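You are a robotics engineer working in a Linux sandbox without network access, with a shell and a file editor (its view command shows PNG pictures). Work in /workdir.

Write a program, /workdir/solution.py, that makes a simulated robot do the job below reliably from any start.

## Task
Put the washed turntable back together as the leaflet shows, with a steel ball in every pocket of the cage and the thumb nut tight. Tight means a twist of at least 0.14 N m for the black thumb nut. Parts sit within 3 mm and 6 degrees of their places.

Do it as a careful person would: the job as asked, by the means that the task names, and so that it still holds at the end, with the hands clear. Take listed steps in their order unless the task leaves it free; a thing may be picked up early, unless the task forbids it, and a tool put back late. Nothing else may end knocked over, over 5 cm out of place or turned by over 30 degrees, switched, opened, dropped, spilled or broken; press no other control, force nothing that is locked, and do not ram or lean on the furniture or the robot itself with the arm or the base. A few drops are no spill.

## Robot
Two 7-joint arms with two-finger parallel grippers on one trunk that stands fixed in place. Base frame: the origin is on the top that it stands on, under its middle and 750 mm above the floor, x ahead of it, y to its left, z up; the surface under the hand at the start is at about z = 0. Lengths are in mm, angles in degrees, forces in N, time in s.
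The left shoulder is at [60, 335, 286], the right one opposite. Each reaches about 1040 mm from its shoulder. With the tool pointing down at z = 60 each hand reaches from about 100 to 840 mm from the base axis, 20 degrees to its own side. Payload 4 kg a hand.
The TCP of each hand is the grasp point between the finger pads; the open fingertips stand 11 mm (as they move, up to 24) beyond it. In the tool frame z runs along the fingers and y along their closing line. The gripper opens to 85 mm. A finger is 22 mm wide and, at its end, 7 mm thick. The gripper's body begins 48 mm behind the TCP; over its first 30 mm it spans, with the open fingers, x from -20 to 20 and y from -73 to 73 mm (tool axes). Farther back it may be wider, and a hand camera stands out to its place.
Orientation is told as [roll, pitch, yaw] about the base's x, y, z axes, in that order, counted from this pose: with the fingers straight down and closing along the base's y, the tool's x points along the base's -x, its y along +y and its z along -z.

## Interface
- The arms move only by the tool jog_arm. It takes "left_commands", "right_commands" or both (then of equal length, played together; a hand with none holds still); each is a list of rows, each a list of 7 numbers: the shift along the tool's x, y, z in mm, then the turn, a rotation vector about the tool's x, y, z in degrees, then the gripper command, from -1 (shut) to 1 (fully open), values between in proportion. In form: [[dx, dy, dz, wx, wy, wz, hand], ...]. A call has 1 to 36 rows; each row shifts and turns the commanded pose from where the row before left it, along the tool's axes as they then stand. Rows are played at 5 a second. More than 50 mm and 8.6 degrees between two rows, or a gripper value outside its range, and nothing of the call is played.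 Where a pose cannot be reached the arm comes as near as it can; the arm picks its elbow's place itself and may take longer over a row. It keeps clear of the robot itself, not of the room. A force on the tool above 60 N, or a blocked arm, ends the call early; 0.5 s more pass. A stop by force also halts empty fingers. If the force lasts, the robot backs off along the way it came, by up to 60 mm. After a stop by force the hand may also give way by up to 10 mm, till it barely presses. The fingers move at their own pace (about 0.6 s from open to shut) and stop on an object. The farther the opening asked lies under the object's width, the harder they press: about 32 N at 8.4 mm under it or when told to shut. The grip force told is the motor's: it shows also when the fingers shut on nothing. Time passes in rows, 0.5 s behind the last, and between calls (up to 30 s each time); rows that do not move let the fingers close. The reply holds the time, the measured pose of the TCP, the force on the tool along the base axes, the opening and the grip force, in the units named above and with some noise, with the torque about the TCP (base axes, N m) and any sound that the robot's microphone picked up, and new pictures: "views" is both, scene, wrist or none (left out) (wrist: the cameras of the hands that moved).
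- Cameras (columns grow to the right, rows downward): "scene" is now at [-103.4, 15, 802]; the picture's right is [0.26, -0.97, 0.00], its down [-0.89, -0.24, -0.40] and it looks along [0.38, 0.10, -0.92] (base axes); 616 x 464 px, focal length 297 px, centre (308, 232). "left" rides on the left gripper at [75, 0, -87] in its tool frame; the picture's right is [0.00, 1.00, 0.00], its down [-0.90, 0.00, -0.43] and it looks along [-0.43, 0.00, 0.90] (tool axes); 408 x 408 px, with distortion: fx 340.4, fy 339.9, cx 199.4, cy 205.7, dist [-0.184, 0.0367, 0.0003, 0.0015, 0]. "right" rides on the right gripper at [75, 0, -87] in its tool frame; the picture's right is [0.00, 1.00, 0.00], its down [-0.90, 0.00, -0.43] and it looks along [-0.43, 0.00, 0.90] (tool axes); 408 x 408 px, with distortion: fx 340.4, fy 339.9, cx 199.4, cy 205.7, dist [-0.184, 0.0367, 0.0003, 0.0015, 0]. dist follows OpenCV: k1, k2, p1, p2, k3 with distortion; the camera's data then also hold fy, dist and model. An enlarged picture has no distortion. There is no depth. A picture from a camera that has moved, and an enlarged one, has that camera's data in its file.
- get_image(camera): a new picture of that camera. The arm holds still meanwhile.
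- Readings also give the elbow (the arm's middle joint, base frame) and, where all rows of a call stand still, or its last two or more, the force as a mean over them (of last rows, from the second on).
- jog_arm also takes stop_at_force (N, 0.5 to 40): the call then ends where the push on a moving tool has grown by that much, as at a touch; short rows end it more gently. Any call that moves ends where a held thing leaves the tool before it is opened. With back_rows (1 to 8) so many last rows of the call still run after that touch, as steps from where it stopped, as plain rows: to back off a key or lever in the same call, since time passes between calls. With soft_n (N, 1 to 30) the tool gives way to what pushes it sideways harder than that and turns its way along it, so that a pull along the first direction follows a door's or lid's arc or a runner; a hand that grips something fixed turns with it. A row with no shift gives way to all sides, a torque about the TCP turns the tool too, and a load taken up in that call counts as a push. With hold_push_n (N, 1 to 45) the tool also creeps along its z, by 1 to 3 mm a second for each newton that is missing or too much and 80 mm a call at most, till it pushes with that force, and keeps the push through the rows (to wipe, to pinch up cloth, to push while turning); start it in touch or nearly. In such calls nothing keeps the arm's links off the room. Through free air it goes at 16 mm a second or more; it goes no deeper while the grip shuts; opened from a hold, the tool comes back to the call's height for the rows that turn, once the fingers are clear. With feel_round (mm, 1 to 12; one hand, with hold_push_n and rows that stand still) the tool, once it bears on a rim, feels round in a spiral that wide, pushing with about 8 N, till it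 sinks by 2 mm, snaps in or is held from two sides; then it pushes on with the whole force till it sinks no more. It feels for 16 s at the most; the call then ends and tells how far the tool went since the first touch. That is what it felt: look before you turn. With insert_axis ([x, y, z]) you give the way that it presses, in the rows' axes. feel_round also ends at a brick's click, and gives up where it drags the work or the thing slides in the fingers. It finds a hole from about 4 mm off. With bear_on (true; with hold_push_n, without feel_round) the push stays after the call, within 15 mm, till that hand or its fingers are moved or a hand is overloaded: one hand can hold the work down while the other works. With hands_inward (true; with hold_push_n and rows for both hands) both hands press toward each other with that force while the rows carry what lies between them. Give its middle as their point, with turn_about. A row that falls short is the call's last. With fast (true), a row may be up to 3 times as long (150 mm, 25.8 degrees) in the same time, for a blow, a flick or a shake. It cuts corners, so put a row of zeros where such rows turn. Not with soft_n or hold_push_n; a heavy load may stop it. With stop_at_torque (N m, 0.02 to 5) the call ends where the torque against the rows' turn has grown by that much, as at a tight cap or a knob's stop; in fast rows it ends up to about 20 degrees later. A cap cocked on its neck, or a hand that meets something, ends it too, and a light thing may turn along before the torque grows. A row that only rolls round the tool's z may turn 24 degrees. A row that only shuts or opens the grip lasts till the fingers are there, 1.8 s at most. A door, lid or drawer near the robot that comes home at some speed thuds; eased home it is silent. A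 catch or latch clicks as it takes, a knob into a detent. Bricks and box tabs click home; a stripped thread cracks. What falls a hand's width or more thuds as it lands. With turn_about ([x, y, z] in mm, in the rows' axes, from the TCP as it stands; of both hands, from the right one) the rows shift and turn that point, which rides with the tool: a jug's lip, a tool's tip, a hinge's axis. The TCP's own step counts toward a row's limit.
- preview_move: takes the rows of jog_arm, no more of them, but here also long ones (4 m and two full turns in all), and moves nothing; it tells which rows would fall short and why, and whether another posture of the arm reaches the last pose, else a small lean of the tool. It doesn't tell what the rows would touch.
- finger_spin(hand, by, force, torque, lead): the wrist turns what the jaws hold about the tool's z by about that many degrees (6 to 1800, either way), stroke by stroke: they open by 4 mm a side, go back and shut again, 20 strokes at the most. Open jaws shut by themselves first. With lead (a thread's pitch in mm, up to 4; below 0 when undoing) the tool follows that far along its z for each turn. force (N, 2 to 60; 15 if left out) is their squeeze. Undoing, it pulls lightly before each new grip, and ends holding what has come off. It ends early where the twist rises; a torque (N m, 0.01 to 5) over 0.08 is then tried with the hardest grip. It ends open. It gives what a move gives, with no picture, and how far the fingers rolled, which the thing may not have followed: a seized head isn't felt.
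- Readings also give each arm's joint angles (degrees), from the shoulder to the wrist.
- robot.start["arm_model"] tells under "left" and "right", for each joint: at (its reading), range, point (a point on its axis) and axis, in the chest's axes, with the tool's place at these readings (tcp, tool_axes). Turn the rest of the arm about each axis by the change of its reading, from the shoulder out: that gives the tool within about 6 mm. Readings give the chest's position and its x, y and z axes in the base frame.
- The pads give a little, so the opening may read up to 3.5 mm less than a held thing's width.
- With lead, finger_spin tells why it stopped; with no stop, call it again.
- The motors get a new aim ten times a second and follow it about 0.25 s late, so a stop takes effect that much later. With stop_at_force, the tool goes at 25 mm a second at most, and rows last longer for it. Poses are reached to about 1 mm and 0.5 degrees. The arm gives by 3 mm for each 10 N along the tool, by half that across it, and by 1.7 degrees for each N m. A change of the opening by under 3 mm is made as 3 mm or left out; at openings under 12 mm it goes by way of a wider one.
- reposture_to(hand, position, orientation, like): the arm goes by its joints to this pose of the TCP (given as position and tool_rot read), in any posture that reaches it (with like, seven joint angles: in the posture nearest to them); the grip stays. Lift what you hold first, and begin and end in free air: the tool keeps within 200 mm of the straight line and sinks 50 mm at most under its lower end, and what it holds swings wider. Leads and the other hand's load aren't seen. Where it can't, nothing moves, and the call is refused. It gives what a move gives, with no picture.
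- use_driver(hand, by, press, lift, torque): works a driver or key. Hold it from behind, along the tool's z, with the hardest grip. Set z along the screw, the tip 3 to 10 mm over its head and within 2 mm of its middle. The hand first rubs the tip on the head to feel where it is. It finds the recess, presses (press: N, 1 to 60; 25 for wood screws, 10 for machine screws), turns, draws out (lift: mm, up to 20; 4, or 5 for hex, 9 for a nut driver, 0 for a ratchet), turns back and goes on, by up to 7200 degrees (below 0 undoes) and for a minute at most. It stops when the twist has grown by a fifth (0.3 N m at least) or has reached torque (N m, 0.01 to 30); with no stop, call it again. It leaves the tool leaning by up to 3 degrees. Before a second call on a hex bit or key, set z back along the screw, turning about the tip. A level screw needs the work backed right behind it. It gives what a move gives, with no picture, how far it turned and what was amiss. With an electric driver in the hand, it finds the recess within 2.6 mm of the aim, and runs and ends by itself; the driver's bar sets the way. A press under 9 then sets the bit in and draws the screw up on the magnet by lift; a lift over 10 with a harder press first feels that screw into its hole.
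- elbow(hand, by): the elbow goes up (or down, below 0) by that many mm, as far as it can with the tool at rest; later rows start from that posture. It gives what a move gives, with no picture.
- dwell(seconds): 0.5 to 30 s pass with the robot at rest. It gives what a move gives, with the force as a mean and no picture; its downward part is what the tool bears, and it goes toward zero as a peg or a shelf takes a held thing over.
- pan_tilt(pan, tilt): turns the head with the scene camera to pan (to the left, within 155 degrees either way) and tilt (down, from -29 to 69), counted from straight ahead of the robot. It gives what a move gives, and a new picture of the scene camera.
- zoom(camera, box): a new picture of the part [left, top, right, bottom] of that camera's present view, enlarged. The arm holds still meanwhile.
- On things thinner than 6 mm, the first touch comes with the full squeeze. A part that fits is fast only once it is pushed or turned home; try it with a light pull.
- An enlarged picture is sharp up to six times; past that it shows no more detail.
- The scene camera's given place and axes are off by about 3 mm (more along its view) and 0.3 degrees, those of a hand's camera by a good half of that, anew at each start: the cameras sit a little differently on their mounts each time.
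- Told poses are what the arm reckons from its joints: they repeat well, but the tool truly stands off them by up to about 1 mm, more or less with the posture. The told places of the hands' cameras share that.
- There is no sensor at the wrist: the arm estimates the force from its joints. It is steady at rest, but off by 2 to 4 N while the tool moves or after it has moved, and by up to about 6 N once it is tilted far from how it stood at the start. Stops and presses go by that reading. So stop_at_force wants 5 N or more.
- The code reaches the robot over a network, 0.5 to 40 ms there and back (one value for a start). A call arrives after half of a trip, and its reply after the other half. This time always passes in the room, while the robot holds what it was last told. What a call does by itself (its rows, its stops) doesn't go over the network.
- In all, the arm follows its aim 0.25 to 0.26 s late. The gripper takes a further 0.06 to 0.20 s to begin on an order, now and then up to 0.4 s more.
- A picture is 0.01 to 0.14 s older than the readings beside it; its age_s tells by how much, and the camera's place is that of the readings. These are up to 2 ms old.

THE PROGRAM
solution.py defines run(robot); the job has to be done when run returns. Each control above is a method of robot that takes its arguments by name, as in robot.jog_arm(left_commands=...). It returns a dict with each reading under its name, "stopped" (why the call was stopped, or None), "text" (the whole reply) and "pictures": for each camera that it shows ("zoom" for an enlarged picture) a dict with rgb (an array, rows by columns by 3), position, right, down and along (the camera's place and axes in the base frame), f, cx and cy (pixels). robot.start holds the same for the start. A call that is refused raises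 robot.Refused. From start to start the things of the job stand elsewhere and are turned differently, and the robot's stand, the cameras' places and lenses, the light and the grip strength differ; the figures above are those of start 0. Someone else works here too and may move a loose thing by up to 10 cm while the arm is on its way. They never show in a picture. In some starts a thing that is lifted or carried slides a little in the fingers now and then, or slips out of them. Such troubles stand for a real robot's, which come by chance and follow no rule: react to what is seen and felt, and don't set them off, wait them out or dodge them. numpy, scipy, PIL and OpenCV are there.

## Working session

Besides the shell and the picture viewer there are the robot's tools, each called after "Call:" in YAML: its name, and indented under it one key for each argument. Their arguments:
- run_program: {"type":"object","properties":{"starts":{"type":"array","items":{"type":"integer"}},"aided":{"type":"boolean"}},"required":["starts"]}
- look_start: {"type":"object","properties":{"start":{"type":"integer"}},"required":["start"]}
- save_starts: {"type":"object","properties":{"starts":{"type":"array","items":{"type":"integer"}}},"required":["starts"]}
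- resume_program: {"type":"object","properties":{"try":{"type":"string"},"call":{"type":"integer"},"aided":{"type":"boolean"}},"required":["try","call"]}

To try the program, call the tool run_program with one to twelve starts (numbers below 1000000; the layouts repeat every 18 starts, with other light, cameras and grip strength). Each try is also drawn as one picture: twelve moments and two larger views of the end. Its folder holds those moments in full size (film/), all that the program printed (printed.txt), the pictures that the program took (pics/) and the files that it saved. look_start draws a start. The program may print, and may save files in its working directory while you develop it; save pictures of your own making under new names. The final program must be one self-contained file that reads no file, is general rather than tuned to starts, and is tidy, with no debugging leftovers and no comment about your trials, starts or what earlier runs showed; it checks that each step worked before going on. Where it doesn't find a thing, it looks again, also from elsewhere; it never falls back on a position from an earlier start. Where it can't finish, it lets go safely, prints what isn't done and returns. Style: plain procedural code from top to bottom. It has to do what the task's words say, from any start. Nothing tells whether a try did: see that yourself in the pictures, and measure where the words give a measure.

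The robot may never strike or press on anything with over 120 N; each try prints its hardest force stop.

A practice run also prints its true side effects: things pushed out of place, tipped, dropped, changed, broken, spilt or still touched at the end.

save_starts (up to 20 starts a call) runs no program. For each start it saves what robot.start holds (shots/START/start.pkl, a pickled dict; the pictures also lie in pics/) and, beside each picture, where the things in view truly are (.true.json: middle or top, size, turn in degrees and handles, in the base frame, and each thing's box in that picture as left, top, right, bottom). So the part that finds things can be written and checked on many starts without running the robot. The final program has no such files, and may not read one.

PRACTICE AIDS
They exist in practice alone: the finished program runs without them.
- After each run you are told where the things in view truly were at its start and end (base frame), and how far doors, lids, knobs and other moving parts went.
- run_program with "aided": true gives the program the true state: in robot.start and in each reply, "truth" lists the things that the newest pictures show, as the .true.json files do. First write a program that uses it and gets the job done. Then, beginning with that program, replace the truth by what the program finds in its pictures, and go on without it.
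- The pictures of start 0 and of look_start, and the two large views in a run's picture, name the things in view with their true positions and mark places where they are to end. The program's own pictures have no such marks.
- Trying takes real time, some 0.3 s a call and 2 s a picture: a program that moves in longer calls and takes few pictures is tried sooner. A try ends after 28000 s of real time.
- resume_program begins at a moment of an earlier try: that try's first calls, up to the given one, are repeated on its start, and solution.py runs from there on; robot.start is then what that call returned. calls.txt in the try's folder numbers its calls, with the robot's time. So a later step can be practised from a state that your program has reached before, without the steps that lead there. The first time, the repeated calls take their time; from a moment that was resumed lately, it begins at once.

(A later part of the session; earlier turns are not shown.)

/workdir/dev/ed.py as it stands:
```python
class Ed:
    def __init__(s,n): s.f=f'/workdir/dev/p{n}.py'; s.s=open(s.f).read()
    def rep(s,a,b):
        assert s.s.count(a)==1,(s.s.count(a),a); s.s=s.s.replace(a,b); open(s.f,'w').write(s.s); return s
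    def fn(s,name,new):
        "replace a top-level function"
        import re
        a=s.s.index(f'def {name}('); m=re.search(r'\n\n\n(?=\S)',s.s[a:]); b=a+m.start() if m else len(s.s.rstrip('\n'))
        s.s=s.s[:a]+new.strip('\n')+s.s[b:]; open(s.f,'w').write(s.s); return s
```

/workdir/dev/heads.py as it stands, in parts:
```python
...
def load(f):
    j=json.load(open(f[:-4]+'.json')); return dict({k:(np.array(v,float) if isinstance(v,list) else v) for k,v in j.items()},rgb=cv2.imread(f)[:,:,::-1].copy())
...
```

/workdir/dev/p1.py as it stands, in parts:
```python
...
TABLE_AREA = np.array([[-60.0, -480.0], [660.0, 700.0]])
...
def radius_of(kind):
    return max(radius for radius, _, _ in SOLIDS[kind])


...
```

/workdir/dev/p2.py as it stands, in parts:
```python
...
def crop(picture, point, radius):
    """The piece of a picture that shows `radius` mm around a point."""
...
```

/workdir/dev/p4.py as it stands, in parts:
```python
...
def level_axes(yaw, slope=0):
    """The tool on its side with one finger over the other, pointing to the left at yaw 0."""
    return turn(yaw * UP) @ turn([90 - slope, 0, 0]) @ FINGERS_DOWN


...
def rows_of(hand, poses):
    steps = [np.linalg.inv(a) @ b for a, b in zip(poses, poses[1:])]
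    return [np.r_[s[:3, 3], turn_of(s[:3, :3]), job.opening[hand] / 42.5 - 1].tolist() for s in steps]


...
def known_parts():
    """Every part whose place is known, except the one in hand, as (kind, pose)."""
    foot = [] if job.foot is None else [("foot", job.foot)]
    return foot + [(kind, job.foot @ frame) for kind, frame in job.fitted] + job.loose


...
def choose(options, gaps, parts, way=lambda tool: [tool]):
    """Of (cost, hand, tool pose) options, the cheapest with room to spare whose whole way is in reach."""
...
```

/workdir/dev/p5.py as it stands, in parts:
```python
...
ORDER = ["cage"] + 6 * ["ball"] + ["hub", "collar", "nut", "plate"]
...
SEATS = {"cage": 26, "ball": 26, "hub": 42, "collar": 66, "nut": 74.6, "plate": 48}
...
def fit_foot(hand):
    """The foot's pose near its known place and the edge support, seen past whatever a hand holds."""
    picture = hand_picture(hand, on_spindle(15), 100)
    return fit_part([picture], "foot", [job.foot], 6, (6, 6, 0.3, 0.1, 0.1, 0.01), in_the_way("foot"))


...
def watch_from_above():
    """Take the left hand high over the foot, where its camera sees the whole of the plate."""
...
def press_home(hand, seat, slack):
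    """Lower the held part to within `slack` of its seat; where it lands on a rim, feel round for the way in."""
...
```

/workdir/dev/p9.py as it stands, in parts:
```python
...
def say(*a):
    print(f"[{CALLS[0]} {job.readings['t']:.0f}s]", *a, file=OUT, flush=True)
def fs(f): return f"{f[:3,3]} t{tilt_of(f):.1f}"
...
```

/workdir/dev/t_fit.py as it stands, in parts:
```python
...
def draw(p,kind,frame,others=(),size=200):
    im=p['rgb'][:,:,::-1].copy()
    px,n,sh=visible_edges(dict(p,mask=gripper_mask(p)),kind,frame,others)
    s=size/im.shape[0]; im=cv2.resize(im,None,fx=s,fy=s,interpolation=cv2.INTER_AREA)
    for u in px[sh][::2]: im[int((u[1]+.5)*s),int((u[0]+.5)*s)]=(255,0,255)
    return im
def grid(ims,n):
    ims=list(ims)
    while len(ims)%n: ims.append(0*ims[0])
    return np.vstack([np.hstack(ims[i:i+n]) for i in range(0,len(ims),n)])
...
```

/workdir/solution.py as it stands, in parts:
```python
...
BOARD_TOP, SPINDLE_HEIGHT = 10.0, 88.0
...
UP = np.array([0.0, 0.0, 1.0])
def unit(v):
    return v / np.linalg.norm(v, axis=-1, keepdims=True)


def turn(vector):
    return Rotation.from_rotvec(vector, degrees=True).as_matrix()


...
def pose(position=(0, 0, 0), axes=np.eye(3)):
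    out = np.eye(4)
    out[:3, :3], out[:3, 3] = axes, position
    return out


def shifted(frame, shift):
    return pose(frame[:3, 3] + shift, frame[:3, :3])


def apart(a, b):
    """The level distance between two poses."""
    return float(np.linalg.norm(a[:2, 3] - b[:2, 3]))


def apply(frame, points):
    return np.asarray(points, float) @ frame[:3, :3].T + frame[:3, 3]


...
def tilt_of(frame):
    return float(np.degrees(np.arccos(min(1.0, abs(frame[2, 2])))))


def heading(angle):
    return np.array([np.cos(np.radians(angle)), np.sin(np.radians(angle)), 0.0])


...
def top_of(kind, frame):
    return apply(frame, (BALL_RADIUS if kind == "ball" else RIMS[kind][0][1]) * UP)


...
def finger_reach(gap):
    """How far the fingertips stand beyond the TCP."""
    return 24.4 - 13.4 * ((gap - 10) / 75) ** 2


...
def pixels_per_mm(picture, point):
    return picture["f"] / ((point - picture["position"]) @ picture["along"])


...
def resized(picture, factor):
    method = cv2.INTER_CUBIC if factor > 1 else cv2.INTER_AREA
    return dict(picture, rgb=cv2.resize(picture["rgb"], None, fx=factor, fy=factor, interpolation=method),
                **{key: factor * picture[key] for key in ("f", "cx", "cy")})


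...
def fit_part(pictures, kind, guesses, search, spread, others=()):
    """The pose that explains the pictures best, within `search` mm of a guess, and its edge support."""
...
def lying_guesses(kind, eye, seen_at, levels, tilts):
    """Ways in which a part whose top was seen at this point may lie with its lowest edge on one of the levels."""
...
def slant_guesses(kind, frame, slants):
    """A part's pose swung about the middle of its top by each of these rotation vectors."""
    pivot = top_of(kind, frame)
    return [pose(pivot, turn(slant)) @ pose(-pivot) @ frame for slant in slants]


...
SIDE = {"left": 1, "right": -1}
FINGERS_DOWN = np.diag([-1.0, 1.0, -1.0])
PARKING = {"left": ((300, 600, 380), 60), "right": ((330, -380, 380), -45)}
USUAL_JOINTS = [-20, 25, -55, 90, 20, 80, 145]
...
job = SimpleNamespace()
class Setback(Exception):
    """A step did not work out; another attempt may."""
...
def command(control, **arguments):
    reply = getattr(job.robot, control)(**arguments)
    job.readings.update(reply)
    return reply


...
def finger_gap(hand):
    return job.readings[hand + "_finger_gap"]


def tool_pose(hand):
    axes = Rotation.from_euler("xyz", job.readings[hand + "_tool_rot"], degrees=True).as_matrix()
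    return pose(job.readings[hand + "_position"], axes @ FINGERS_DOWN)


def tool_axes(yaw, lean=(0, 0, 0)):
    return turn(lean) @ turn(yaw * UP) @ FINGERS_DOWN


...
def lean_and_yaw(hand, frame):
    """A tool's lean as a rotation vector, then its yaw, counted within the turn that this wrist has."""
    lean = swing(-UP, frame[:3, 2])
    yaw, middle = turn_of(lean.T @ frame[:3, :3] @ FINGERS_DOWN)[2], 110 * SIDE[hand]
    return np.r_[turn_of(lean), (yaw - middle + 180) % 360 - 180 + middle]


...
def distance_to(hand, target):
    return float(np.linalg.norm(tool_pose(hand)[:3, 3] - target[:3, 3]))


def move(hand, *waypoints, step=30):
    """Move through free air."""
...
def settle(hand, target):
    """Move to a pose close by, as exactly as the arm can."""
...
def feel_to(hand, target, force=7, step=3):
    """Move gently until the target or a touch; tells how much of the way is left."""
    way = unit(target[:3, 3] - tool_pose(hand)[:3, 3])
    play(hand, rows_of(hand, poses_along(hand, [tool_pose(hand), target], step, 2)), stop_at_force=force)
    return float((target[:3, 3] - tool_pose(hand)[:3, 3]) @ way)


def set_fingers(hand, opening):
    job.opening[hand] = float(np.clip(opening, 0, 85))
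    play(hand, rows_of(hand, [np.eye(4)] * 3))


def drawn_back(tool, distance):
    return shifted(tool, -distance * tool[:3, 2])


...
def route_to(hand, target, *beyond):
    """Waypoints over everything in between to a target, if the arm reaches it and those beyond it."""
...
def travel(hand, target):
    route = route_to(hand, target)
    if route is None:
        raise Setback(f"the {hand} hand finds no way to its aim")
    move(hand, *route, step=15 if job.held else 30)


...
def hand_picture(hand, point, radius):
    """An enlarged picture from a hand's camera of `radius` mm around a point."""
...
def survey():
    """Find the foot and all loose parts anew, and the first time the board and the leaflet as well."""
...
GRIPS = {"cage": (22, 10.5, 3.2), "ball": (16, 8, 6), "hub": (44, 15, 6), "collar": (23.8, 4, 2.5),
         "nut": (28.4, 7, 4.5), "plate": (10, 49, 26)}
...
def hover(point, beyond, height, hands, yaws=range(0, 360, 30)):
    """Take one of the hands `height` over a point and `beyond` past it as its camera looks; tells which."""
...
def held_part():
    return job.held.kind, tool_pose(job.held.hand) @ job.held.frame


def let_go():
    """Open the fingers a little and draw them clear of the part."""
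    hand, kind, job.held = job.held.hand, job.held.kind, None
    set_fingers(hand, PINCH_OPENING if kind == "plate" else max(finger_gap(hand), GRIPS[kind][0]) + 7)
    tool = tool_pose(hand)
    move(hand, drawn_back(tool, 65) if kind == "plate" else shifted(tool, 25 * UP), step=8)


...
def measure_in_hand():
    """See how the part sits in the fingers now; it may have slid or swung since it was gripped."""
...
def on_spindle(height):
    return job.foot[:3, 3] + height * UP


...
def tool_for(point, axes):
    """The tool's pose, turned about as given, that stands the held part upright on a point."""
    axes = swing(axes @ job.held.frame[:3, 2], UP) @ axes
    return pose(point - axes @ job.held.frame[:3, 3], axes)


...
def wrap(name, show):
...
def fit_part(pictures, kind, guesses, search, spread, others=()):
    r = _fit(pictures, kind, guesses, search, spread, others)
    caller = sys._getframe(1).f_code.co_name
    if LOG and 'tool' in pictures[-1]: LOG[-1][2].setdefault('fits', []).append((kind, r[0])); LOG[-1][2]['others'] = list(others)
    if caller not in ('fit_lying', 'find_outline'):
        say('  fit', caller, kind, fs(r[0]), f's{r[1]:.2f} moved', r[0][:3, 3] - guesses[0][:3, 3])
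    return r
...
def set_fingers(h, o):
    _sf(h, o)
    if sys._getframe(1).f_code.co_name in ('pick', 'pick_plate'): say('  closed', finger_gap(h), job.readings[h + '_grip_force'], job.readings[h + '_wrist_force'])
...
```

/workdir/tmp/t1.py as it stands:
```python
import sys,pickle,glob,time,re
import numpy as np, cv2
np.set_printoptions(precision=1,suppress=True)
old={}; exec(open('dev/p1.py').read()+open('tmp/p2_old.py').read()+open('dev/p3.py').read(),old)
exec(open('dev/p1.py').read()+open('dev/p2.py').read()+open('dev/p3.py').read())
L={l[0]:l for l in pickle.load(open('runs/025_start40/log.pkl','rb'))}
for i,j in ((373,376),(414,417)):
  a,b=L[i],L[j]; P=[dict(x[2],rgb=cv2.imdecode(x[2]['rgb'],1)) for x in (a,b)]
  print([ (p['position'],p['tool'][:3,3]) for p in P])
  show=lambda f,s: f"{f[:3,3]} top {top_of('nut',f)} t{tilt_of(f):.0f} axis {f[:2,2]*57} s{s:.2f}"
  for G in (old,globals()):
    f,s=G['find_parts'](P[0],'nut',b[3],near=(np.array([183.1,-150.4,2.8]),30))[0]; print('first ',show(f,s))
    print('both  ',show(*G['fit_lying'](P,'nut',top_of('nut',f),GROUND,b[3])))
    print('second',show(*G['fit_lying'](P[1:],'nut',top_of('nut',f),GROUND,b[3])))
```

```bash
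cd /workdir && cat > /tmp/e.py <<'E'
import sys; sys.path.insert(0,'dev')
from ed import Ed
e=Ed(2)
e.rep('''def slant_guesses(kind, frame, slants):
    """A part's pose swung about the middle of its top by each of these rotation vectors."""
    pivot = top_of(kind, frame)
    return [pose(pivot, turn(slant)) @ pose(-pivot) @ frame for slant in slants]


''','')
e.rep('''        slants = [(x, y, 0) for x, y in product(range(-44, 45, 4), repeat=2) if np.hypot(x, y) < 48]
        upright = pose(top_of(kind, aslant) - top_of(kind, np.eye(4)))
        aslant, better = fit_part(pictures, kind, slant_guesses(kind, upright, slants) + [aslant], 0.8, spread, others)
''','''        guesses = [pose(top_of(kind, aslant), turn([x, y, 0])) @ pose(-top_of(kind, np.eye(4)))
                   for x, y in product(range(-44, 45, 4), repeat=2) if np.hypot(x, y) < 48]
        aslant, better = fit_part(pictures[-1:], kind, guesses + [aslant], 0.8, (3, 3, 1, 5, 5, spin), others)
''')
e=Ed(4)
e.fn('in_usual_posture','''
def in_usual_posture(hand):
    """Whether neither shoulder nor wrist is flipped, and the wrist is not wound up by a turn."""
    joints = job.readings[hand + "_joint angles"]
    return min(joints[1] + 15, joints[5], joints[6] + SIDE[hand] * lean_and_yaw(hand, tool_pose(hand))[3]) > 0
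''')
e.fn('park','''
def park(hand):
    """Take a hand out of the head's view and the other hand's way, if possible with its arm in the usual posture."""
    position, yaw = PARKING[hand]
    target = pose(position, tool_axes(yaw))
    if distance_to(hand, target) < 15:
        return
    route = route_to(hand, target)
    if route:
        move(hand, *route, step=45)
    if not (route and in_usual_posture(hand)) and not repose(hand, target) and not route:
        raise Setback(f"the {hand} hand finds no way aside")
''')
e.fn('repose','''
def repose(hand, target):
    """Swing the arm by its joints into its usual posture, at a pose high over the table; tells whether it could."""
    move(hand, shifted(tool_pose(hand), max(0, 300 - tool_pose(hand)[2, 3]) * UP))
    angles = Rotation.from_matrix(target[:3, :3] @ FINGERS_DOWN).as_euler("xyz", degrees=True)
    try:
        command("reposture_to", hand=hand, position=target[:3, 3].tolist(), orientation=angles.tolist(),
                like=USUAL_JOINTS)
    except job.robot.Refused:
        return False
    return True
''')
e.rep('''    if route:
        move(hand, *route, step=45)
    if not (route and in_usual_posture(hand)) and not repose(hand, target) and not route:
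        raise Setback(f"the {hand} hand finds no way aside")
''','''    if route:
        move(hand, *route, step=45)
        if not in_usual_posture(hand):
            repose(hand, target)
    elif not repose(hand, target):
        raise Setback(f"the {hand} hand finds no way aside")
''')
e=Ed(5)
e.fn('still_held','''
def still_held():
    return finger_gap(job.held.hand) > GRIPS[job.held.kind][0] - 4.5
''')
e.fn('check_grip','''
def check_grip():
    if not still_held():
        raise Setback(f"the {job.held.kind} is not in the fingers")
    if finger_gap(job.held.hand) > GRIPS[job.held.kind][0] + (6 if job.held.kind == "plate" else 2.5):
        raise Setback(f"the {job.held.kind} sits askew in the fingers")
''')
e.rep('''    if support < 0.7:
        tool, pivot''','''    if support < 0.78:
        tool, pivot''')
e.rep('range(-30, 31, 10))]','range(-40, 41, 4))]')
e.rep('''        frame, support = fit_part([picture], model, guesses, 7, spread)
    if support > 0.6:
        job.held.frame = np.linalg.inv(picture["tool"]) @ frame
''','''        frame, support = fit_part([picture], model, guesses + [frame], 7, spread)
    if support > 0.6:
        job.held.frame = np.linalg.inv(picture["tool"]) @ frame
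    elif kind != "ball":  # a ball's outline is often faint, and it cannot swing
        raise Setback(f"the {kind} is not seen in the fingers")
''')
e.rep('travel(hand, drawn_back(grasp, 40))','travel(hand, drawn_back(grasp, 45))')
e.rep('seated = support > 0.6 and','seated = support > 0.5 and')
e.rep('''over[:3, :3]), 3.5)
    let_go()
''','''over[:3, :3]), 3.5)
    if kind == "nut":  # it takes in so little of the spindle that its height alone proves nothing
        measure_in_hand()
        if apart(held_part()[1], job.foot) > 2.2 or tilt_of(held_part()[1]) > 6:
            raise Setback("the nut does not sit on the spindle")
    let_go()
''')
e.rep('''def pick_plate():''','''def right_plate(frame):
    """Press the raised side of a tipped plate down, so that it rocks back onto its socket."""
    spot = top_of("plate", frame) + 60 * unit(UP - frame[2, 2] * frame[:3, 2])
    hand = hover(spot, 0, 90, SIDE)
    set_fingers(hand, 15)
    above = tool_pose(hand)
    feel_to(hand, pose([*spot[:2], BOARD_TOP + 62 + finger_reach(15)], above[:3, :3]))
    move(hand, above)


def pick_plate():''')
e.rep('''    for height in (SPINDLE_HEIGHT + 8, SPINDLE_HEIGHT + 4):
        check_grip()
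        picture = hand_picture("left", top_of(*held_part()), 115)
        frame, support = fit_part([picture], "plate", [held_part()[1]], 20, (10, 10, 3, 3, 3, 0.01))
        if support < 0.5:
            raise Setback("the plate is not seen in the hand")
        job.held.frame = np.linalg.inv(tool_pose(hand)) @ frame
        settle(hand, tool_for(on_spindle(height), axes))
''','''    for height, search_within in ((SPINDLE_HEIGHT + 10, 65), (SPINDLE_HEIGHT + 6, 40), (SPINDLE_HEIGHT + 4, 15)):
        check_grip()
        picture = hand_picture("left", top_of(*held_part()), 100 + search_within)
        frame, support = fit_part([picture], "plate", [held_part()[1]], search_within, (10, 10, 4, 4, 4, 0.01))
        if support < 0.5:
            raise Setback("the plate is not seen in the hand")
        job.held.frame = np.linalg.inv(tool_pose(hand)) @ frame
        settle(hand, tool_for(on_spindle(height), axes))
''')
e.rep('''    survey()
    if job.calibrated:''','''    survey()
    for kind, frame in job.loose:
        if kind == "plate" and tilt_of(frame) > 30 and apart(frame, job.foot) > 150:
            right_plate(frame)
            survey()
    if job.calibrated:''')
e=Ed(9)
e.rep("if caller not in ('fit_lying', 'find_outline'):","if caller not in ('fit_lying', 'find_outline', 'find_tipped_plate'):")
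e.rep("wrap('put_back', lambda r: 'ok')","wrap('put_back', lambda r: 'ok'); wrap('right_plate', lambda r, f: 'ok')")
E
python3 /tmp/e.py && python3 dev/build.py final && python3 tmp/t1.py | grep both && cat > tmp/t2.py <<'E'
import sys,pickle
import numpy as np, cv2
np.set_printoptions(precision=1,suppress=True)
exec(open('solution.py').read())
for run,n in (('025_start37',578),('025_start33',495),('025_start29',504)):
    l={l[0]:l for l in pickle.load(open(f'runs/{run}/log.pkl','rb'))}[n]; p=dict(l[2],rgb=cv2.imdecode(l[2]['rgb'],1))
    f,s=fit_part([p],'plate',[pose([355.5,143.5,112])],65,(10,10,4,4,4,.01)); print(run,f[:3,3],tilt_of(f),s)
L={l[0]:l for l in pickle.load(open('runs/025_start40/log.pkl','rb'))}
for n in (430,436):
    l=L[n]; p=dict(l[2],rgb=cv2.imdecode(l[2]['rgb'],1)); H=l[4]['frame']; tool,pivot=p['tool'],apply(H,7*UP)
    g=[tool @ pose(pivot + slid * UP, turn([0, swung, 0])) @ pose(-pivot) @ H for slid in (0,3,6) for swung in range(-40,41,4)]
    f,s=fit_part([p],'nut',g,7,(2,2,2,4,4,.01)); h=np.linalg.inv(tool)@f; print(n,h[:3,3],np.degrees(h[:2,2]),s)
E
python3 tmp/t2.py
```

```text
built 1513 lines; long: []
both   [ 195.2 -147.6    8.8] top [ 186.1 -147.6   19.4] t40 axis [-36.9   0.2] s0.86
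both   [ 194.7 -148.1    8.9] top [ 185.8 -147.9   19.7] t39 axis [-36.2   0.8] s0.88
both   [ 191.2 -147.9    7.3] top [ 185.5 -148.3   20.1] t24 axis [-23.4  -1.8] s0.73
both   [ 194.5 -148.2    9.4] top [ 185.3 -148.2   20. ] t41 axis [-37.3  -0.1] s0.81
025_start37 [370.6 170.7 111.4] 0.6168425152272927 0.4140544554992263Traceback (most recent call last):
  File "/workdir/tmp/t2.py", line 6, in <module>
    l={l[0]:l for l in pickle.load(open(f'runs/{run}/log.pkl','rb'))}[n]; p=dict(l[2],rgb=cv2.imdecode(l[2]['rgb'],1))
      ~~~~~~~~~~~~~~~~~~~~~~~~~~~~~~~~~~~~~~~~~~~~~~~~~~~~~~~~~~~~~~~^^^
KeyError: 495
```

```bash
cd /workdir && grep "fit put_plate_on" runs/025_start33/trace.txt | head -1; cat > tmp/t2.py <<'E'
import sys,pickle,time
import numpy as np, cv2
np.set_printoptions(precision=1,suppress=True)
exec(open('solution.py').read())
for run,n in (('025_start37',578),('025_start33',0),('025_start29',504)):
    LL=pickle.load(open(f'runs/{run}/log.pkl','rb')); l=[l for l in LL if l[1]=='put_plate_on'][0]; p=dict(l[2],rgb=cv2.imdecode(l[2]['rgb'],1))
    g=pose([355.5,143.5,112]); t=time.time()
    f,s=fit_part([resized(p,1/4)],'plate',[g],65,(20,20,15,10,10,.01)); print(run,'small',f[:3,3],np.degrees(f[:2,2]),s)
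    f,s=fit_part([p],'plate',[f],4,(10,10,8,6,6,.01)); print(run,f[:3,3],np.degrees(f[:2,2]),s,time.time()-t)
    G=[pose([355.5,143.5,112+dz],turn(t*heading(a))) for dz in (0,-8,-16) for t in (0,6,12) for a in (range(0,360,45) if t else [0])]
    f,s=fit_part([p],'plate',G,65,(10,10,8,6,6,.01)); print(run,'many',f[:3,3],np.degrees(f[:2,2]),s,time.time()-t)
L={l[0]:l for l in pickle.load(open('runs/025_start40/log.pkl','rb'))}
for n in (430,436):
    l=L[n]; p=dict(l[2],rgb=cv2.imdecode(l[2]['rgb'],1)); H=l[4]['frame']; tool,pivot=p['tool'],apply(H,7*UP)
    g=[tool @ pose(pivot + slid * UP, turn([0, swung, 0])) @ pose(-pivot) @ H for slid in (0,3,6) for swung in range(-40,41,4)]
    f,s=fit_part([p],'nut',g,7,(2,2,2,4,4,.01)); h=np.linalg.inv(tool)@f; print(n,h[:3,3],np.degrees(h[:2,2]),s)
E
python3 tmp/t2.py
```

```text
[476 649s]   fit put_plate_on plate [328.1  54.1 113.1] t1.3 s0.36 moved [-17.2   5.2   0.5]
025_start37 small [367.9 169.9 109.1] [0.2 5.7] 0.6537269133204625
025_start37 [368.1 169.7 108.9] [0.7 5.9] 0.5296552974496279 0.06737065315246582
025_start37 many [349.6 172.   94.4] [ 1.2 12.1] 0.6359929325894134 4.8388447761535645
025_start33 small [337.1  73.  111.5] [1.3 0.7] 0.8968670748251446
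025_start33 [337.3  73.3 111.7] [1.3 0.7] 0.9302564072060056 0.05348992347717285
025_start33 many [339.3  91.9 112.9] [-12.2   0.3] 0.45492547552838875 2.3793489933013916
025_start29 small [357.4 142.1 111.7] [1.3 0.9] 0.9064099459177225
025_start29 [357.5 142.2 111.9] [1.4 1. ] 0.9261917441943902 0.06306290626525879
025_start29 many [355.7 142.2 109.7] [2.4 0.7] 0.9125613834168488 4.842376232147217
430 [-10.5   1.2  29. ] [36.6 -0.4] 0.6336331740573266
436 [-11.2   0.3  32.7] [32.1 -0.2] 0.5594776584838912
```

```bash
cd /workdir && cat > /tmp/e.py <<'E'
import sys; sys.path.insert(0,'dev')
from ed import Ed
e=Ed(2)
e.fn('fit_lying','''
def fit_slant(picture, kind, frame, others=()):
    """Fit nut or collar anew: their tops fit under many slants, and only the true one brings the lower edge in line."""
    guesses = [pose(top_of(kind, frame), turn([x, y, 0])) @ pose(-top_of(kind, np.eye(4)))
               for x, y in product(range(-48, 49, 4), repeat=2) if np.hypot(x, y) < 50]
    return fit_part([picture], kind, guesses + [frame], 0.8, (3, 3, 1.5, 5, 5, 0.01), others)


def fit_lying(pictures, kind, seen_at, levels, others):
    """The pose of a loose part and its edge support; it counts as flat unless a slant fits better."""
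    eye, spin = pictures[0]["position"], 20 if kind == "cage" else 0.01
    frame, support = fit_part(pictures, kind, lying_guesses(kind, eye, seen_at, levels, [0]), 4,
                              (20, 20, 0.3, 0.1, 0.1, spin), others)
    if kind == "ball":
        return frame, support
    small = kind in ("collar", "nut")
    tilts = (12, 25, 38) if small else (8, 18) if kind in ("cage", "hub") else ()
    aslant, better = fit_part(pictures, kind, lying_guesses(kind, eye, seen_at, levels, tilts) + [frame], 4,
                              (20, 20, 4, 15, 15, spin), others)
    if small:
        aslant, better = fit_slant(pictures[-1], kind, aslant, others)
    if better > support + 0.03 and tilt_of(aslant) > (5 if small else 1.5):
        return aslant, better
    return frame, support


def fit_plate(picture, guesses, search, others=()):
    """Like fit_part, for a plate whose slant is unsure: its rim is sought from coarse to fine."""
    for pixels, spread in ((0.25, 3), (0.6, 2), (3, 1)):  # to a millimetre
        factor = min(1, pixels / pixels_per_mm(picture, guesses[0][:3, 3]))
        frame, support = fit_part([resized(picture, factor)], "plate", guesses, search,
                                  spread * np.array([8, 8, 5, 4, 4, 0.01]), others)
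        guesses, search = [frame], 3 * spread
    return frame, support
''')
e=Ed(5)
e.rep('range(-40, 41, 4))]','range(-30, 31, 10))]')
e.rep('''guesses + [frame], 7, spread)
''','''guesses + [frame], 7, spread)
        if kind in ("collar", "nut"):
            frame, support = fit_slant(picture, kind, frame)
''')
E
python3 /tmp/e.py && python3 dev/build.py final; cat > tmp/t2.py <<'E'
import sys,pickle,time
import numpy as np, cv2
np.set_printoptions(precision=1,suppress=True)
exec(open('solution.py').read()); sys.path.insert(0,'dev')
from t_fit import draw,grid
ims=[]
for run in ('025_start37','025_start33','025_start29'):
    LL=pickle.load(open(f'runs/{run}/log.pkl','rb')); l=[l for l in LL if l[1]=='put_plate_on'][0]; p=dict(l[2],rgb=cv2.imdecode(l[2]['rgb'],1))
    st=pickle.load(open(f'runs/{run}/states.pkl','rb')); H=l[4]['frame']
    import re
    m=[x for x in open(f'runs/{run}/trace.txt') if x.startswith(f'[{l[0]-1} ') and 'check_grip' in x][0]
    pos,rot=[np.array(eval(x)) for x in re.findall(r'\[[-\d., ]+\]',m.split('right')[1])[:2]]
    tool=pose(pos,Rotation.from_euler('xyz',rot,degrees=True).as_matrix()@FINGERS_DOWN); t=time.time()
    side=np.sign(tool[2,1])
    G=[tool@pose(25*UP,turn([side*d,0,0]))@pose(-25*UP)@H for d in (0,8,16,24)]
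    print([round(g[2,3]) for g in G])
    f,s=fit_plate(p,G,65); print(run,f[:3,3],np.degrees(f[:2,2]),s,time.time()-t, 'in hand',(np.linalg.inv(tool)@f)[:3,3],H[:3,3]); ims.append(draw(p,'plate',f,size=300))
L={l[0]:l for l in pickle.load(open('runs/025_start40/log.pkl','rb'))}
for n in (430,436):
    l=L[n]; p=dict(l[2],rgb=cv2.imdecode(l[2]['rgb'],1)); H=l[4]['frame']; tool,pivot=p['tool'],apply(H,7*UP)
    g=[tool @ pose(pivot + slid * UP, turn([0, swung, 0])) @ pose(-pivot) @ H for slid in (0,3,6) for swung in range(-30,31,10)]
    f,s=fit_part([p],'nut',g,7,(2,2,2,4,4,.01)); f,s=fit_slant(p,'nut',f); h=np.linalg.inv(tool)@f; print(n,h[:3,3],np.degrees(h[:2,2]),s); ims.append(draw(p,'nut',f,size=300))
cv2.imwrite('tmp/m.png',grid(ims,5))
E
python3 tmp/t2.py
```

```text
UNUSED ['fit_plate']
built 1530 lines; long: []
[112, 108, 104, 102]
025_start37 [352.  169.3  93.1] [-1.  14.2] 0.9435625392097216 0.12338829040527344 in hand [ -2.4 -68.   86.7] [ -0.  -49.   60.3]
[113, 108, 105, 102]
025_start33 [337.3  73.2 111.6] [1.3 0.7] 0.9337170995608666 0.10753178596496582 in hand [  3.9 -50.   85.6] [ -0.  -49.   60.3]
[112, 107, 104, 102]
025_start29 [357.8 142.3 112.2] [1.2 1. ] 0.910358212585363 0.11660456657409668 in hand [ -0.8 -48.7  60.1] [ -0.  -49.   60.3]
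430 [-9.9  1.1 32.9] [28.3 -0.2] 0.6042688356384379
436 [-9.7  0.7 32.9] [28.5 -0.8] 0.5652783709264261
```

View /workdir/tmp/m.png

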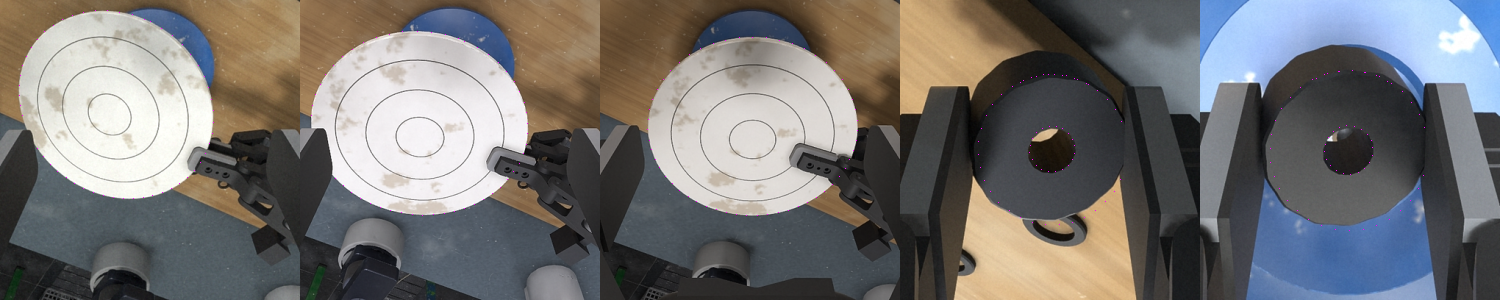

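```bash
cd /workdir && cat > tmp/t3.py <<'E'
import sys,pickle,time
import numpy as np, cv2
np.set_printoptions(precision=1,suppress=True)
exec(open('solution.py').read()); sys.path.insert(0,'dev')
from t_fit import draw,grid
L={l[0]:l for l in pickle.load(open('runs/025_start40/log.pkl','rb'))}; ims=[]
for n in (430,436):
    l=L[n]; p=dict(l[2],rgb=cv2.imdecode(l[2]['rgb'],1)); tool=p['tool']; R=[]
    print('H',l[4]['frame'][:3,3],np.degrees(l[4]['frame'][:2,2]))
    for z in (8,12,16,20):
      for a in range(-24,40,8):
        G=[tool@pose([0,0,z],turn([b,a,0])@np.diag([1,-1,-1.]))@pose([0,0,-14]) for b in (-8,0,8)]
        f,s=fit_part([p],'nut',G,9,(3,3,3,5,5,.01)); R.append((s,f))
    R.sort(key=lambda r:-r[0])
    for s,f in R[:3]: h=np.linalg.inv(tool)@f; print(n,h[:3,3],top_of('nut',h),np.degrees(h[:2,2]),round(s,2))
    ims.append(draw(p,'nut',R[0][1],size=400))
cv2.imwrite('tmp/m.png',grid(ims,2))
E
python3 tmp/t3.py
```

```text
H [ 0.7  0.  28.9] [-0.  -0.3]
430 [-0.8 -1.6 28.1] [ 1.1  1.  14.5] [ 7.6 10.3] 0.83
430 [-0.5 -1.6 27.7] [ 1.4  0.9 14.1] [ 7.6 10.3] 0.81
430 [ 4.2 -1.1 23.4] [4.6 0.7 9.5] [1.6 7.4] 0.62
H [-10.8   0.6  33.4] [28.6  0.2]
436 [ 0.9 -1.8 26.1] [ 2.9  0.3 12.4] [8.3 8.7] 0.86
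436 [-0.4 -2.3 27.8] [ 1.5  0.4 14.2] [ 7.9 11. ] 0.84
436 [-0.3 -2.3 27.6] [ 1.6  0.4 14. ] [ 7.8 10.9] 0.82
```

View /workdir/tmp/m.png

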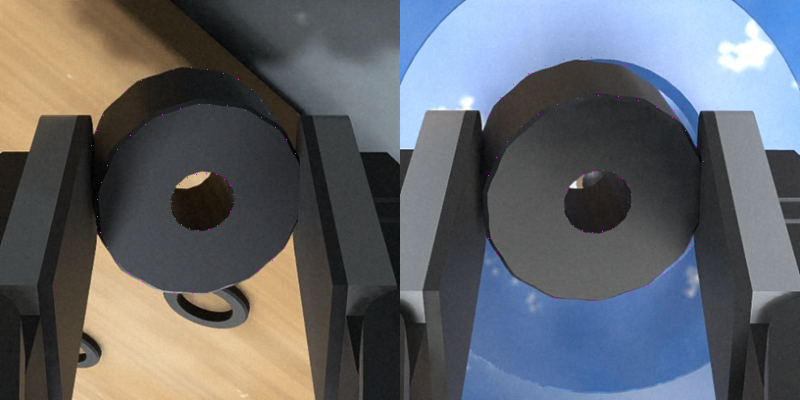

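```bash
cd /workdir && cat > /tmp/e.py <<'E'
import sys; sys.path.insert(0,'dev')
from ed import Ed
e=Ed(5)
e.fn('measure_in_hand','''
def measure_in_hand():
    """See how the part sits in the fingers now; it may have slid or swung since it was gripped."""
    check_grip()
    kind, expected = held_part()
    picture = hand_picture(job.held.hand, top_of(kind, expected), radius_of(kind) + 12)
    model, tilt = ("held ball", 0.01) if kind == "ball" else (kind, 4)
    spread = (2, 2, 2, tilt, tilt, 20 if kind == "cage" else 0.01)
    fits = [fit_part([picture], model, [expected], 4, spread)]
    if fits[0][1] < 0.78:
        tool, pivot = picture["tool"], apply(job.held.frame, GRIPS[kind][1] * UP)
        guesses = [tool @ pose(pivot + slid * UP, turn([0, swung, 0])) @ pose(-pivot) @ job.held.frame
                   for slid in (0, 3, 6) for swung in ([0] if kind == "ball" else range(-30, 31, 10))]
        fits.append(fit_part([picture], model, guesses, 7, spread))
        if kind in ("collar", "nut"):
            fits += [fit_slant(picture, kind, frame) for frame, _ in fits]
    frame, support = max(fits, key=lambda fit: fit[1])
    if support > 0.65:
        job.held.frame = np.linalg.inv(picture["tool"]) @ frame
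    elif kind != "ball":  # a ball's outline is often faint, and it cannot swing
        raise Setback(f"the {kind} is not seen in the fingers")
''')
e.fn('put_plate_on','''
def measure_plate_in_hand(reach):
    """See with the left hand's camera how far, within `reach`, the plate has slid and sagged in the other hand."""
    check_grip()
    tool, expected = tool_pose(job.held.hand), held_part()[1]
    hinge = apply(tool, finger_reach(GRIPS["plate"][0]) * UP)
    guesses = [pose(hinge, turn(sag * np.cross(UP, tool[:3, 2]))) @ pose(-hinge) @ expected for sag in (0, 8, 16, 24)]
    frame, support = fit_plate(hand_picture("left", top_of("plate", expected), 100 + reach), guesses, reach)
    if support < 0.7:
        raise Setback("the plate is not seen in the hand")
    job.held.frame = np.linalg.inv(tool) @ frame
    if np.abs(job.held.frame[[0, 2], 2]).max() > np.sin(np.radians(6)):
        raise Setback("the plate sags in the fingers")


def put_plate_on():
    """Lower the plate's socket over the nut and the hub's boss, while the left hand's camera watches."""
    hand = job.held.hand
    tools = [tool_for(on_spindle(SEATS["plate"]), level_axes(yaw)) for yaw in range(-30, 46, 5)]
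    options = [(abs(lean_and_yaw(hand, tool)[3] - 10) / 5, hand, tool) for tool in tools]
    axes = choose(options, [GRIPS["plate"][0]], [], lambda tool: [shifted(tool, 68 * UP), tool])[1][:3, :3]
    travel(hand, tool_for(on_spindle(SPINDLE_HEIGHT + 28), axes))
    watch_from_above()
    for above, reach in ((12, 65), (6, 40), (4, 15)):
        measure_plate_in_hand(reach)
        settle(hand, tool_for(on_spindle(SPINDLE_HEIGHT + above), axes))
    if fit_foot("left")[1] < 0.5:
        raise Setback("the foot is not under the plate")
    press_home(hand, tool_for(on_spindle(SEATS["plate"] - 1), axes), 5)
    let_go()
''')
e.rep('''    rise, tilt = (8, 4) if tilt_of(frame) > 1 else (1, 0.3)
    seen, support = fit_part([picture], "plate", [frame], 12, (10, 10, rise, tilt, tilt, 0.01), known_parts())
''','''    if tilt_of(frame) > 1:
        seen, support = fit_plate(picture, [frame], 20, known_parts())
    else:
        seen, support = fit_part([picture], "plate", [frame], 12, (10, 10, 1, 0.3, 0.3, 0.01), known_parts())
''')
e=Ed(3)
e.fn('find_tipped_plate','''
def find_tipped_plate(picture, others):
    """Like find_parts, for a plate that has tipped or leans on something."""
    found = []
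    for x, y in product(*(np.arange(low + 120, high, 240) for low, high in TABLE_AREA.T)):
        guesses = [pose([x, y, BOARD_TOP + tilt / 2], turn(tilt * heading(azimuth)))
                   for tilt, azimuth in product((12, 24, 35), range(0, 360, 15))]
        frame, support = fit_plate(picture, guesses, 125, others)
        edge_on = frame[:3, 2] @ unit(picture["position"] - frame[:3, 3]) < 0.2
        if support > 0.7 and not edge_on and -20 < frame[2, 3] < 120 and tilt_of(frame) < 50:
            found.append((frame, support))
    return sorted(found, key=lambda f: -f[1])[:1]
''')
e=Ed(9)
e.rep("'find_tipped_plate'):","'fit_plate'):")
e.rep("wrap('put_back', lambda r: 'ok');","wrap('put_back', lambda r: 'ok'); wrap('fit_plate', lambda r, p, *a: 'tool' in p and f'{fs(r[0])} s{r[1]:.2f}');")
E
python3 /tmp/e.py && python3 dev/build.py final; cat dev/t_tip2.py; cat dev/heads.py | head -30; ls data
```

```text
built 1539 lines; long: []
import sys,glob; sys.path.insert(0,'dev')
from t_tip import *
import t_tip
src=open('dev/p3.py').read(); src=src[src.index('def find_tipped_plate'):src.index('def find_outline')].replace('[:1]','').replace('LEAST_CERTAINTY["plate"]','0.3')
exec(src,t_tip.__dict__)
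for run in sys.argv[1:]:
    st=pickle.load(open(run+'/states.pkl','rb')); j=pickle.loads(st[max(st)])
    f,p=list(heads(run))[-1]; p=dict(p,position=p['position']+j['head_error']); t0=time.time()
    r=t_tip.find_tipped_plate(p,[('foot',j['foot'])])
    print(run[5:],f'{time.time()-t0:.0f}s',' '.join(f'{f[:3,3].round().astype(int).tolist()}t{tilt_of(f):.0f}:{s:.2f}' for f,s in r[:5]))
# rebuild the pieced head pictures of a run from its pics folder
import json,glob,os,cv2,numpy as np
def load(f):
    j=json.load(open(f[:-4]+'.json')); return dict({k:(np.array(v,float) if isinstance(v,list) else v) for k,v in j.items()},rgb=cv2.imread(f)[:,:,::-1].copy())
def heads(run):
    fs=sorted(glob.glob(run+'/pics/*.png'),key=lambda f:int(os.path.basename(f).split('_')[0]))
    for i,f in enumerate(fs):
        if f.endswith('_scene.png') and i+1<len(fs) and fs[i+1].endswith('_zoom.png'):
            w=load(f); large=cv2.resize(w['rgb'],None,fx=4,fy=4,interpolation=cv2.INTER_CUBIC); H,W=w['rgb'].shape[:2]
            for g in fs[i+1:]:
                z=load(g)
                if z['rgb'].shape!=w['rgb'].shape: break
                l,t=int(round(4*w['cx']-z['cx'])),int(round(4*w['cy']-z['cy']))
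                c=large[t:t+H,l:l+W]; c[:]=np.clip(z['rgb']*np.median((c+1.)/(z['rgb']+1.),axis=(0,1)),0,255)
            yield f,dict(w,rgb=large,f=4*w['f'],cx=4*w['cx'],cy=4*w['cy'])
s0.pkl
s1.pkl
s10.pkl
s11.pkl
s12.pkl
s13.pkl
s14.pkl
s15.pkl
s16.pkl
s17.pkl
s2.pkl
s3.pkl
s4.pkl
s5.pkl
s6.pkl
s7.pkl
s8.pkl
s9.pkl
```

```bash
cd /workdir && cat > /tmp/e.py <<'E'
import sys; sys.path.insert(0,'dev')
from ed import Ed
e=Ed(2)
e.fn('fit_plate','''
def fit_plate(picture, guesses, search, others=()):
    """Like fit_part, for a plate whose slant is unsure: its rim is sought from coarse to fine."""
    for resolution, slack in ((0.25, 3), (0.6, 2), (3, 1)):  # in pixels to the millimetre
        middle = top_of("plate", guesses[0])
        piece = resized(crop(picture, middle, 110 + search), min(1, resolution / pixels_per_mm(picture, middle)))
        frame, support = fit_part([piece], "plate", guesses, search, slack * np.array([8, 8, 5, 4, 4, 0.01]), others)
        guesses, search = [frame], 3 * slack
    return frame, support
''')
E
python3 /tmp/e.py && python3 dev/build.py final; sed -i 's/\.replace(.LEAST_CERTAINTY\["plate"\].,.0.3.)/.replace("support > 0.7","support > 0.45")/' dev/t_tip2.py; head -8 dev/t_tip.py; python3 dev/t_tip2.py runs/022_start9 runs/025_start37 runs/023_start18 runs/023_start21 runs/023_start22 runs/023_start27 runs/023_start35; python3 tmp/t2.py | grep start
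```

```text
built 1539 lines; long: []
import sys,time,pickle; sys.path.insert(0,'dev')
from heads import *
exec(''.join(open(f'dev/p{i}.py').read() for i in (1,2,3)))
np.set_printoptions(precision=1,suppress=True)
def overlay(p,f,kind='plate',size=300,rad=130):
    c=crop(p,top_of(kind,f),rad); im=c['rgb'][:,:,::-1].copy()
    px,n,sh=visible_edges(dict(c,mask=gripper_mask(c)),kind,f,[])
    for u in px[sh]: cv2.circle(im,(int(u[0]+.5),int(u[1]+.5)),1,(255,0,255),-1)
022_start9 10s [412, 439, 27]t36:0.98 [412, 438, 28]t36:0.98 [651, -193, 30]t31:0.77 [332, 118, 10]t13:0.58 [114, 495, 19]t42:0.52
025_start37 10s [485, 559, 24]t35:0.91 [653, -187, 29]t32:0.72 [330, 121, 8]t13:0.60 [155, 455, 22]t35:0.47 [121, -484, 14]t10:0.46
023_start18 11s [425, 428, 11]t2:0.99 [425, 429, 10]t2:0.99 [327, 25, 12]t15:0.54 [503, -11, 23]t23:0.51
023_start21 10s [461, 497, 12]t2:0.99 [460, 497, 13]t2:0.99 [652, -191, 30]t32:0.76 [116, 491, 27]t38:0.62 [315, 147, 13]t10:0.56
023_start22 10s [369, 457, 11]t2:0.99 [650, -192, 30]t32:0.65 [380, 472, 20]t15:0.64 [316, 138, 8]t13:0.58 [393, 5, 21]t24:0.51
023_start27 10s [413, 420, 12]t2:0.99 [413, 420, 12]t2:0.99 [650, -189, 31]t31:0.64 [331, 119, 8]t12:0.54
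023_start35 9s [334, 508, 13]t2:0.98 [649, -193, 30]t31:0.73 [327, 495, 25]t18:0.67 [343, 177, 18]t19:0.46 [172, 495, 30]t32:0.45
025_start37 [352.  169.4  93.1] [-1.1 14.1] 0.9431206557372834 0.11314249038696289 in hand [ -2.4 -68.   86.7] [ -0.  -49.   60.3]
025_start33 [337.2  73.2 111.6] [1.4 0.7] 0.9337360045343565 0.10320043563842773 in hand [  3.9 -50.1  85.6] [ -0.  -49.   60.3]
025_start29 [357.8 142.2 112.2] [1.2 1. ] 0.9119610454622135 0.10783743858337402 in hand [ -0.8 -48.7  60.1] [ -0.  -49.   60.3]
```

```bash
cd /workdir && sed -i 's/if support > 0.7 and not edge_on/if support > 0.8 and not edge_on/' dev/p3.py && sed -i 's/support > 0.7"/support > 0.8"/' dev/t_tip2.py && cat > dev/x_plate.py <<'E'

# fault injection: no balls, no tightening; the plate is let slide out twice on its way
import random
ORDER[:] = ["cage", "hub", "collar", "nut", "plate"]
SEATS.update(hub=41, collar=65)
LEAST_TWIST = -1
DROP = dict(plan=None, way=0.0, held=None)
_play = play
def play(hand, rows, **options):
    if DROP['plan'] is None:
        rnd = random.Random(int(job.robot.start['pictures']['scene']['rgb'].sum()) + SEED)
        DROP['plan'] = [rnd.uniform(0.05, 0.6), rnd.uniform(0.5, 1.0)]; say('PLAN', DROP['plan'])
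    h = job.held
    if h and h.hand == hand and h.kind == 'plate' and DROP['plan'] and not options:
        if DROP['held'] is not h:
            DROP.update(held=h, way=0.0, whole=apart(tool_pose(hand) @ h.frame, job.foot) + 100)
        for i, row in enumerate(rows):
            DROP['way'] += np.linalg.norm(row[:3])
            if DROP['way'] > DROP['plan'][0] * DROP['whole']:
                DROP['plan'].pop(0)
                if i: _play(hand, rows[:i])
                at = held_part()[1]
                _play(hand, [[0, 0, 0, 0, 0, 0, 14 / 42.5 - 1]] + [[0, 0, -35, 0, 0, 0, 14 / 42.5 - 1]] * 2)
                say('DROPPED at', at[:3, 3], 'from foot', round(apart(at, job.foot)))
                print('DROPPED', round(apart(at, job.foot)), 'from foot, z', round(at[2, 3]))
                _play(hand, rows_of(hand, [np.eye(4)] * 3))
                return 'injected loss'
    return _play(hand, rows, **options)
SEED = 0
E
python3 dev/build.py dev dev/x_plate.py
```

```text
built 1539 lines; long: []
```

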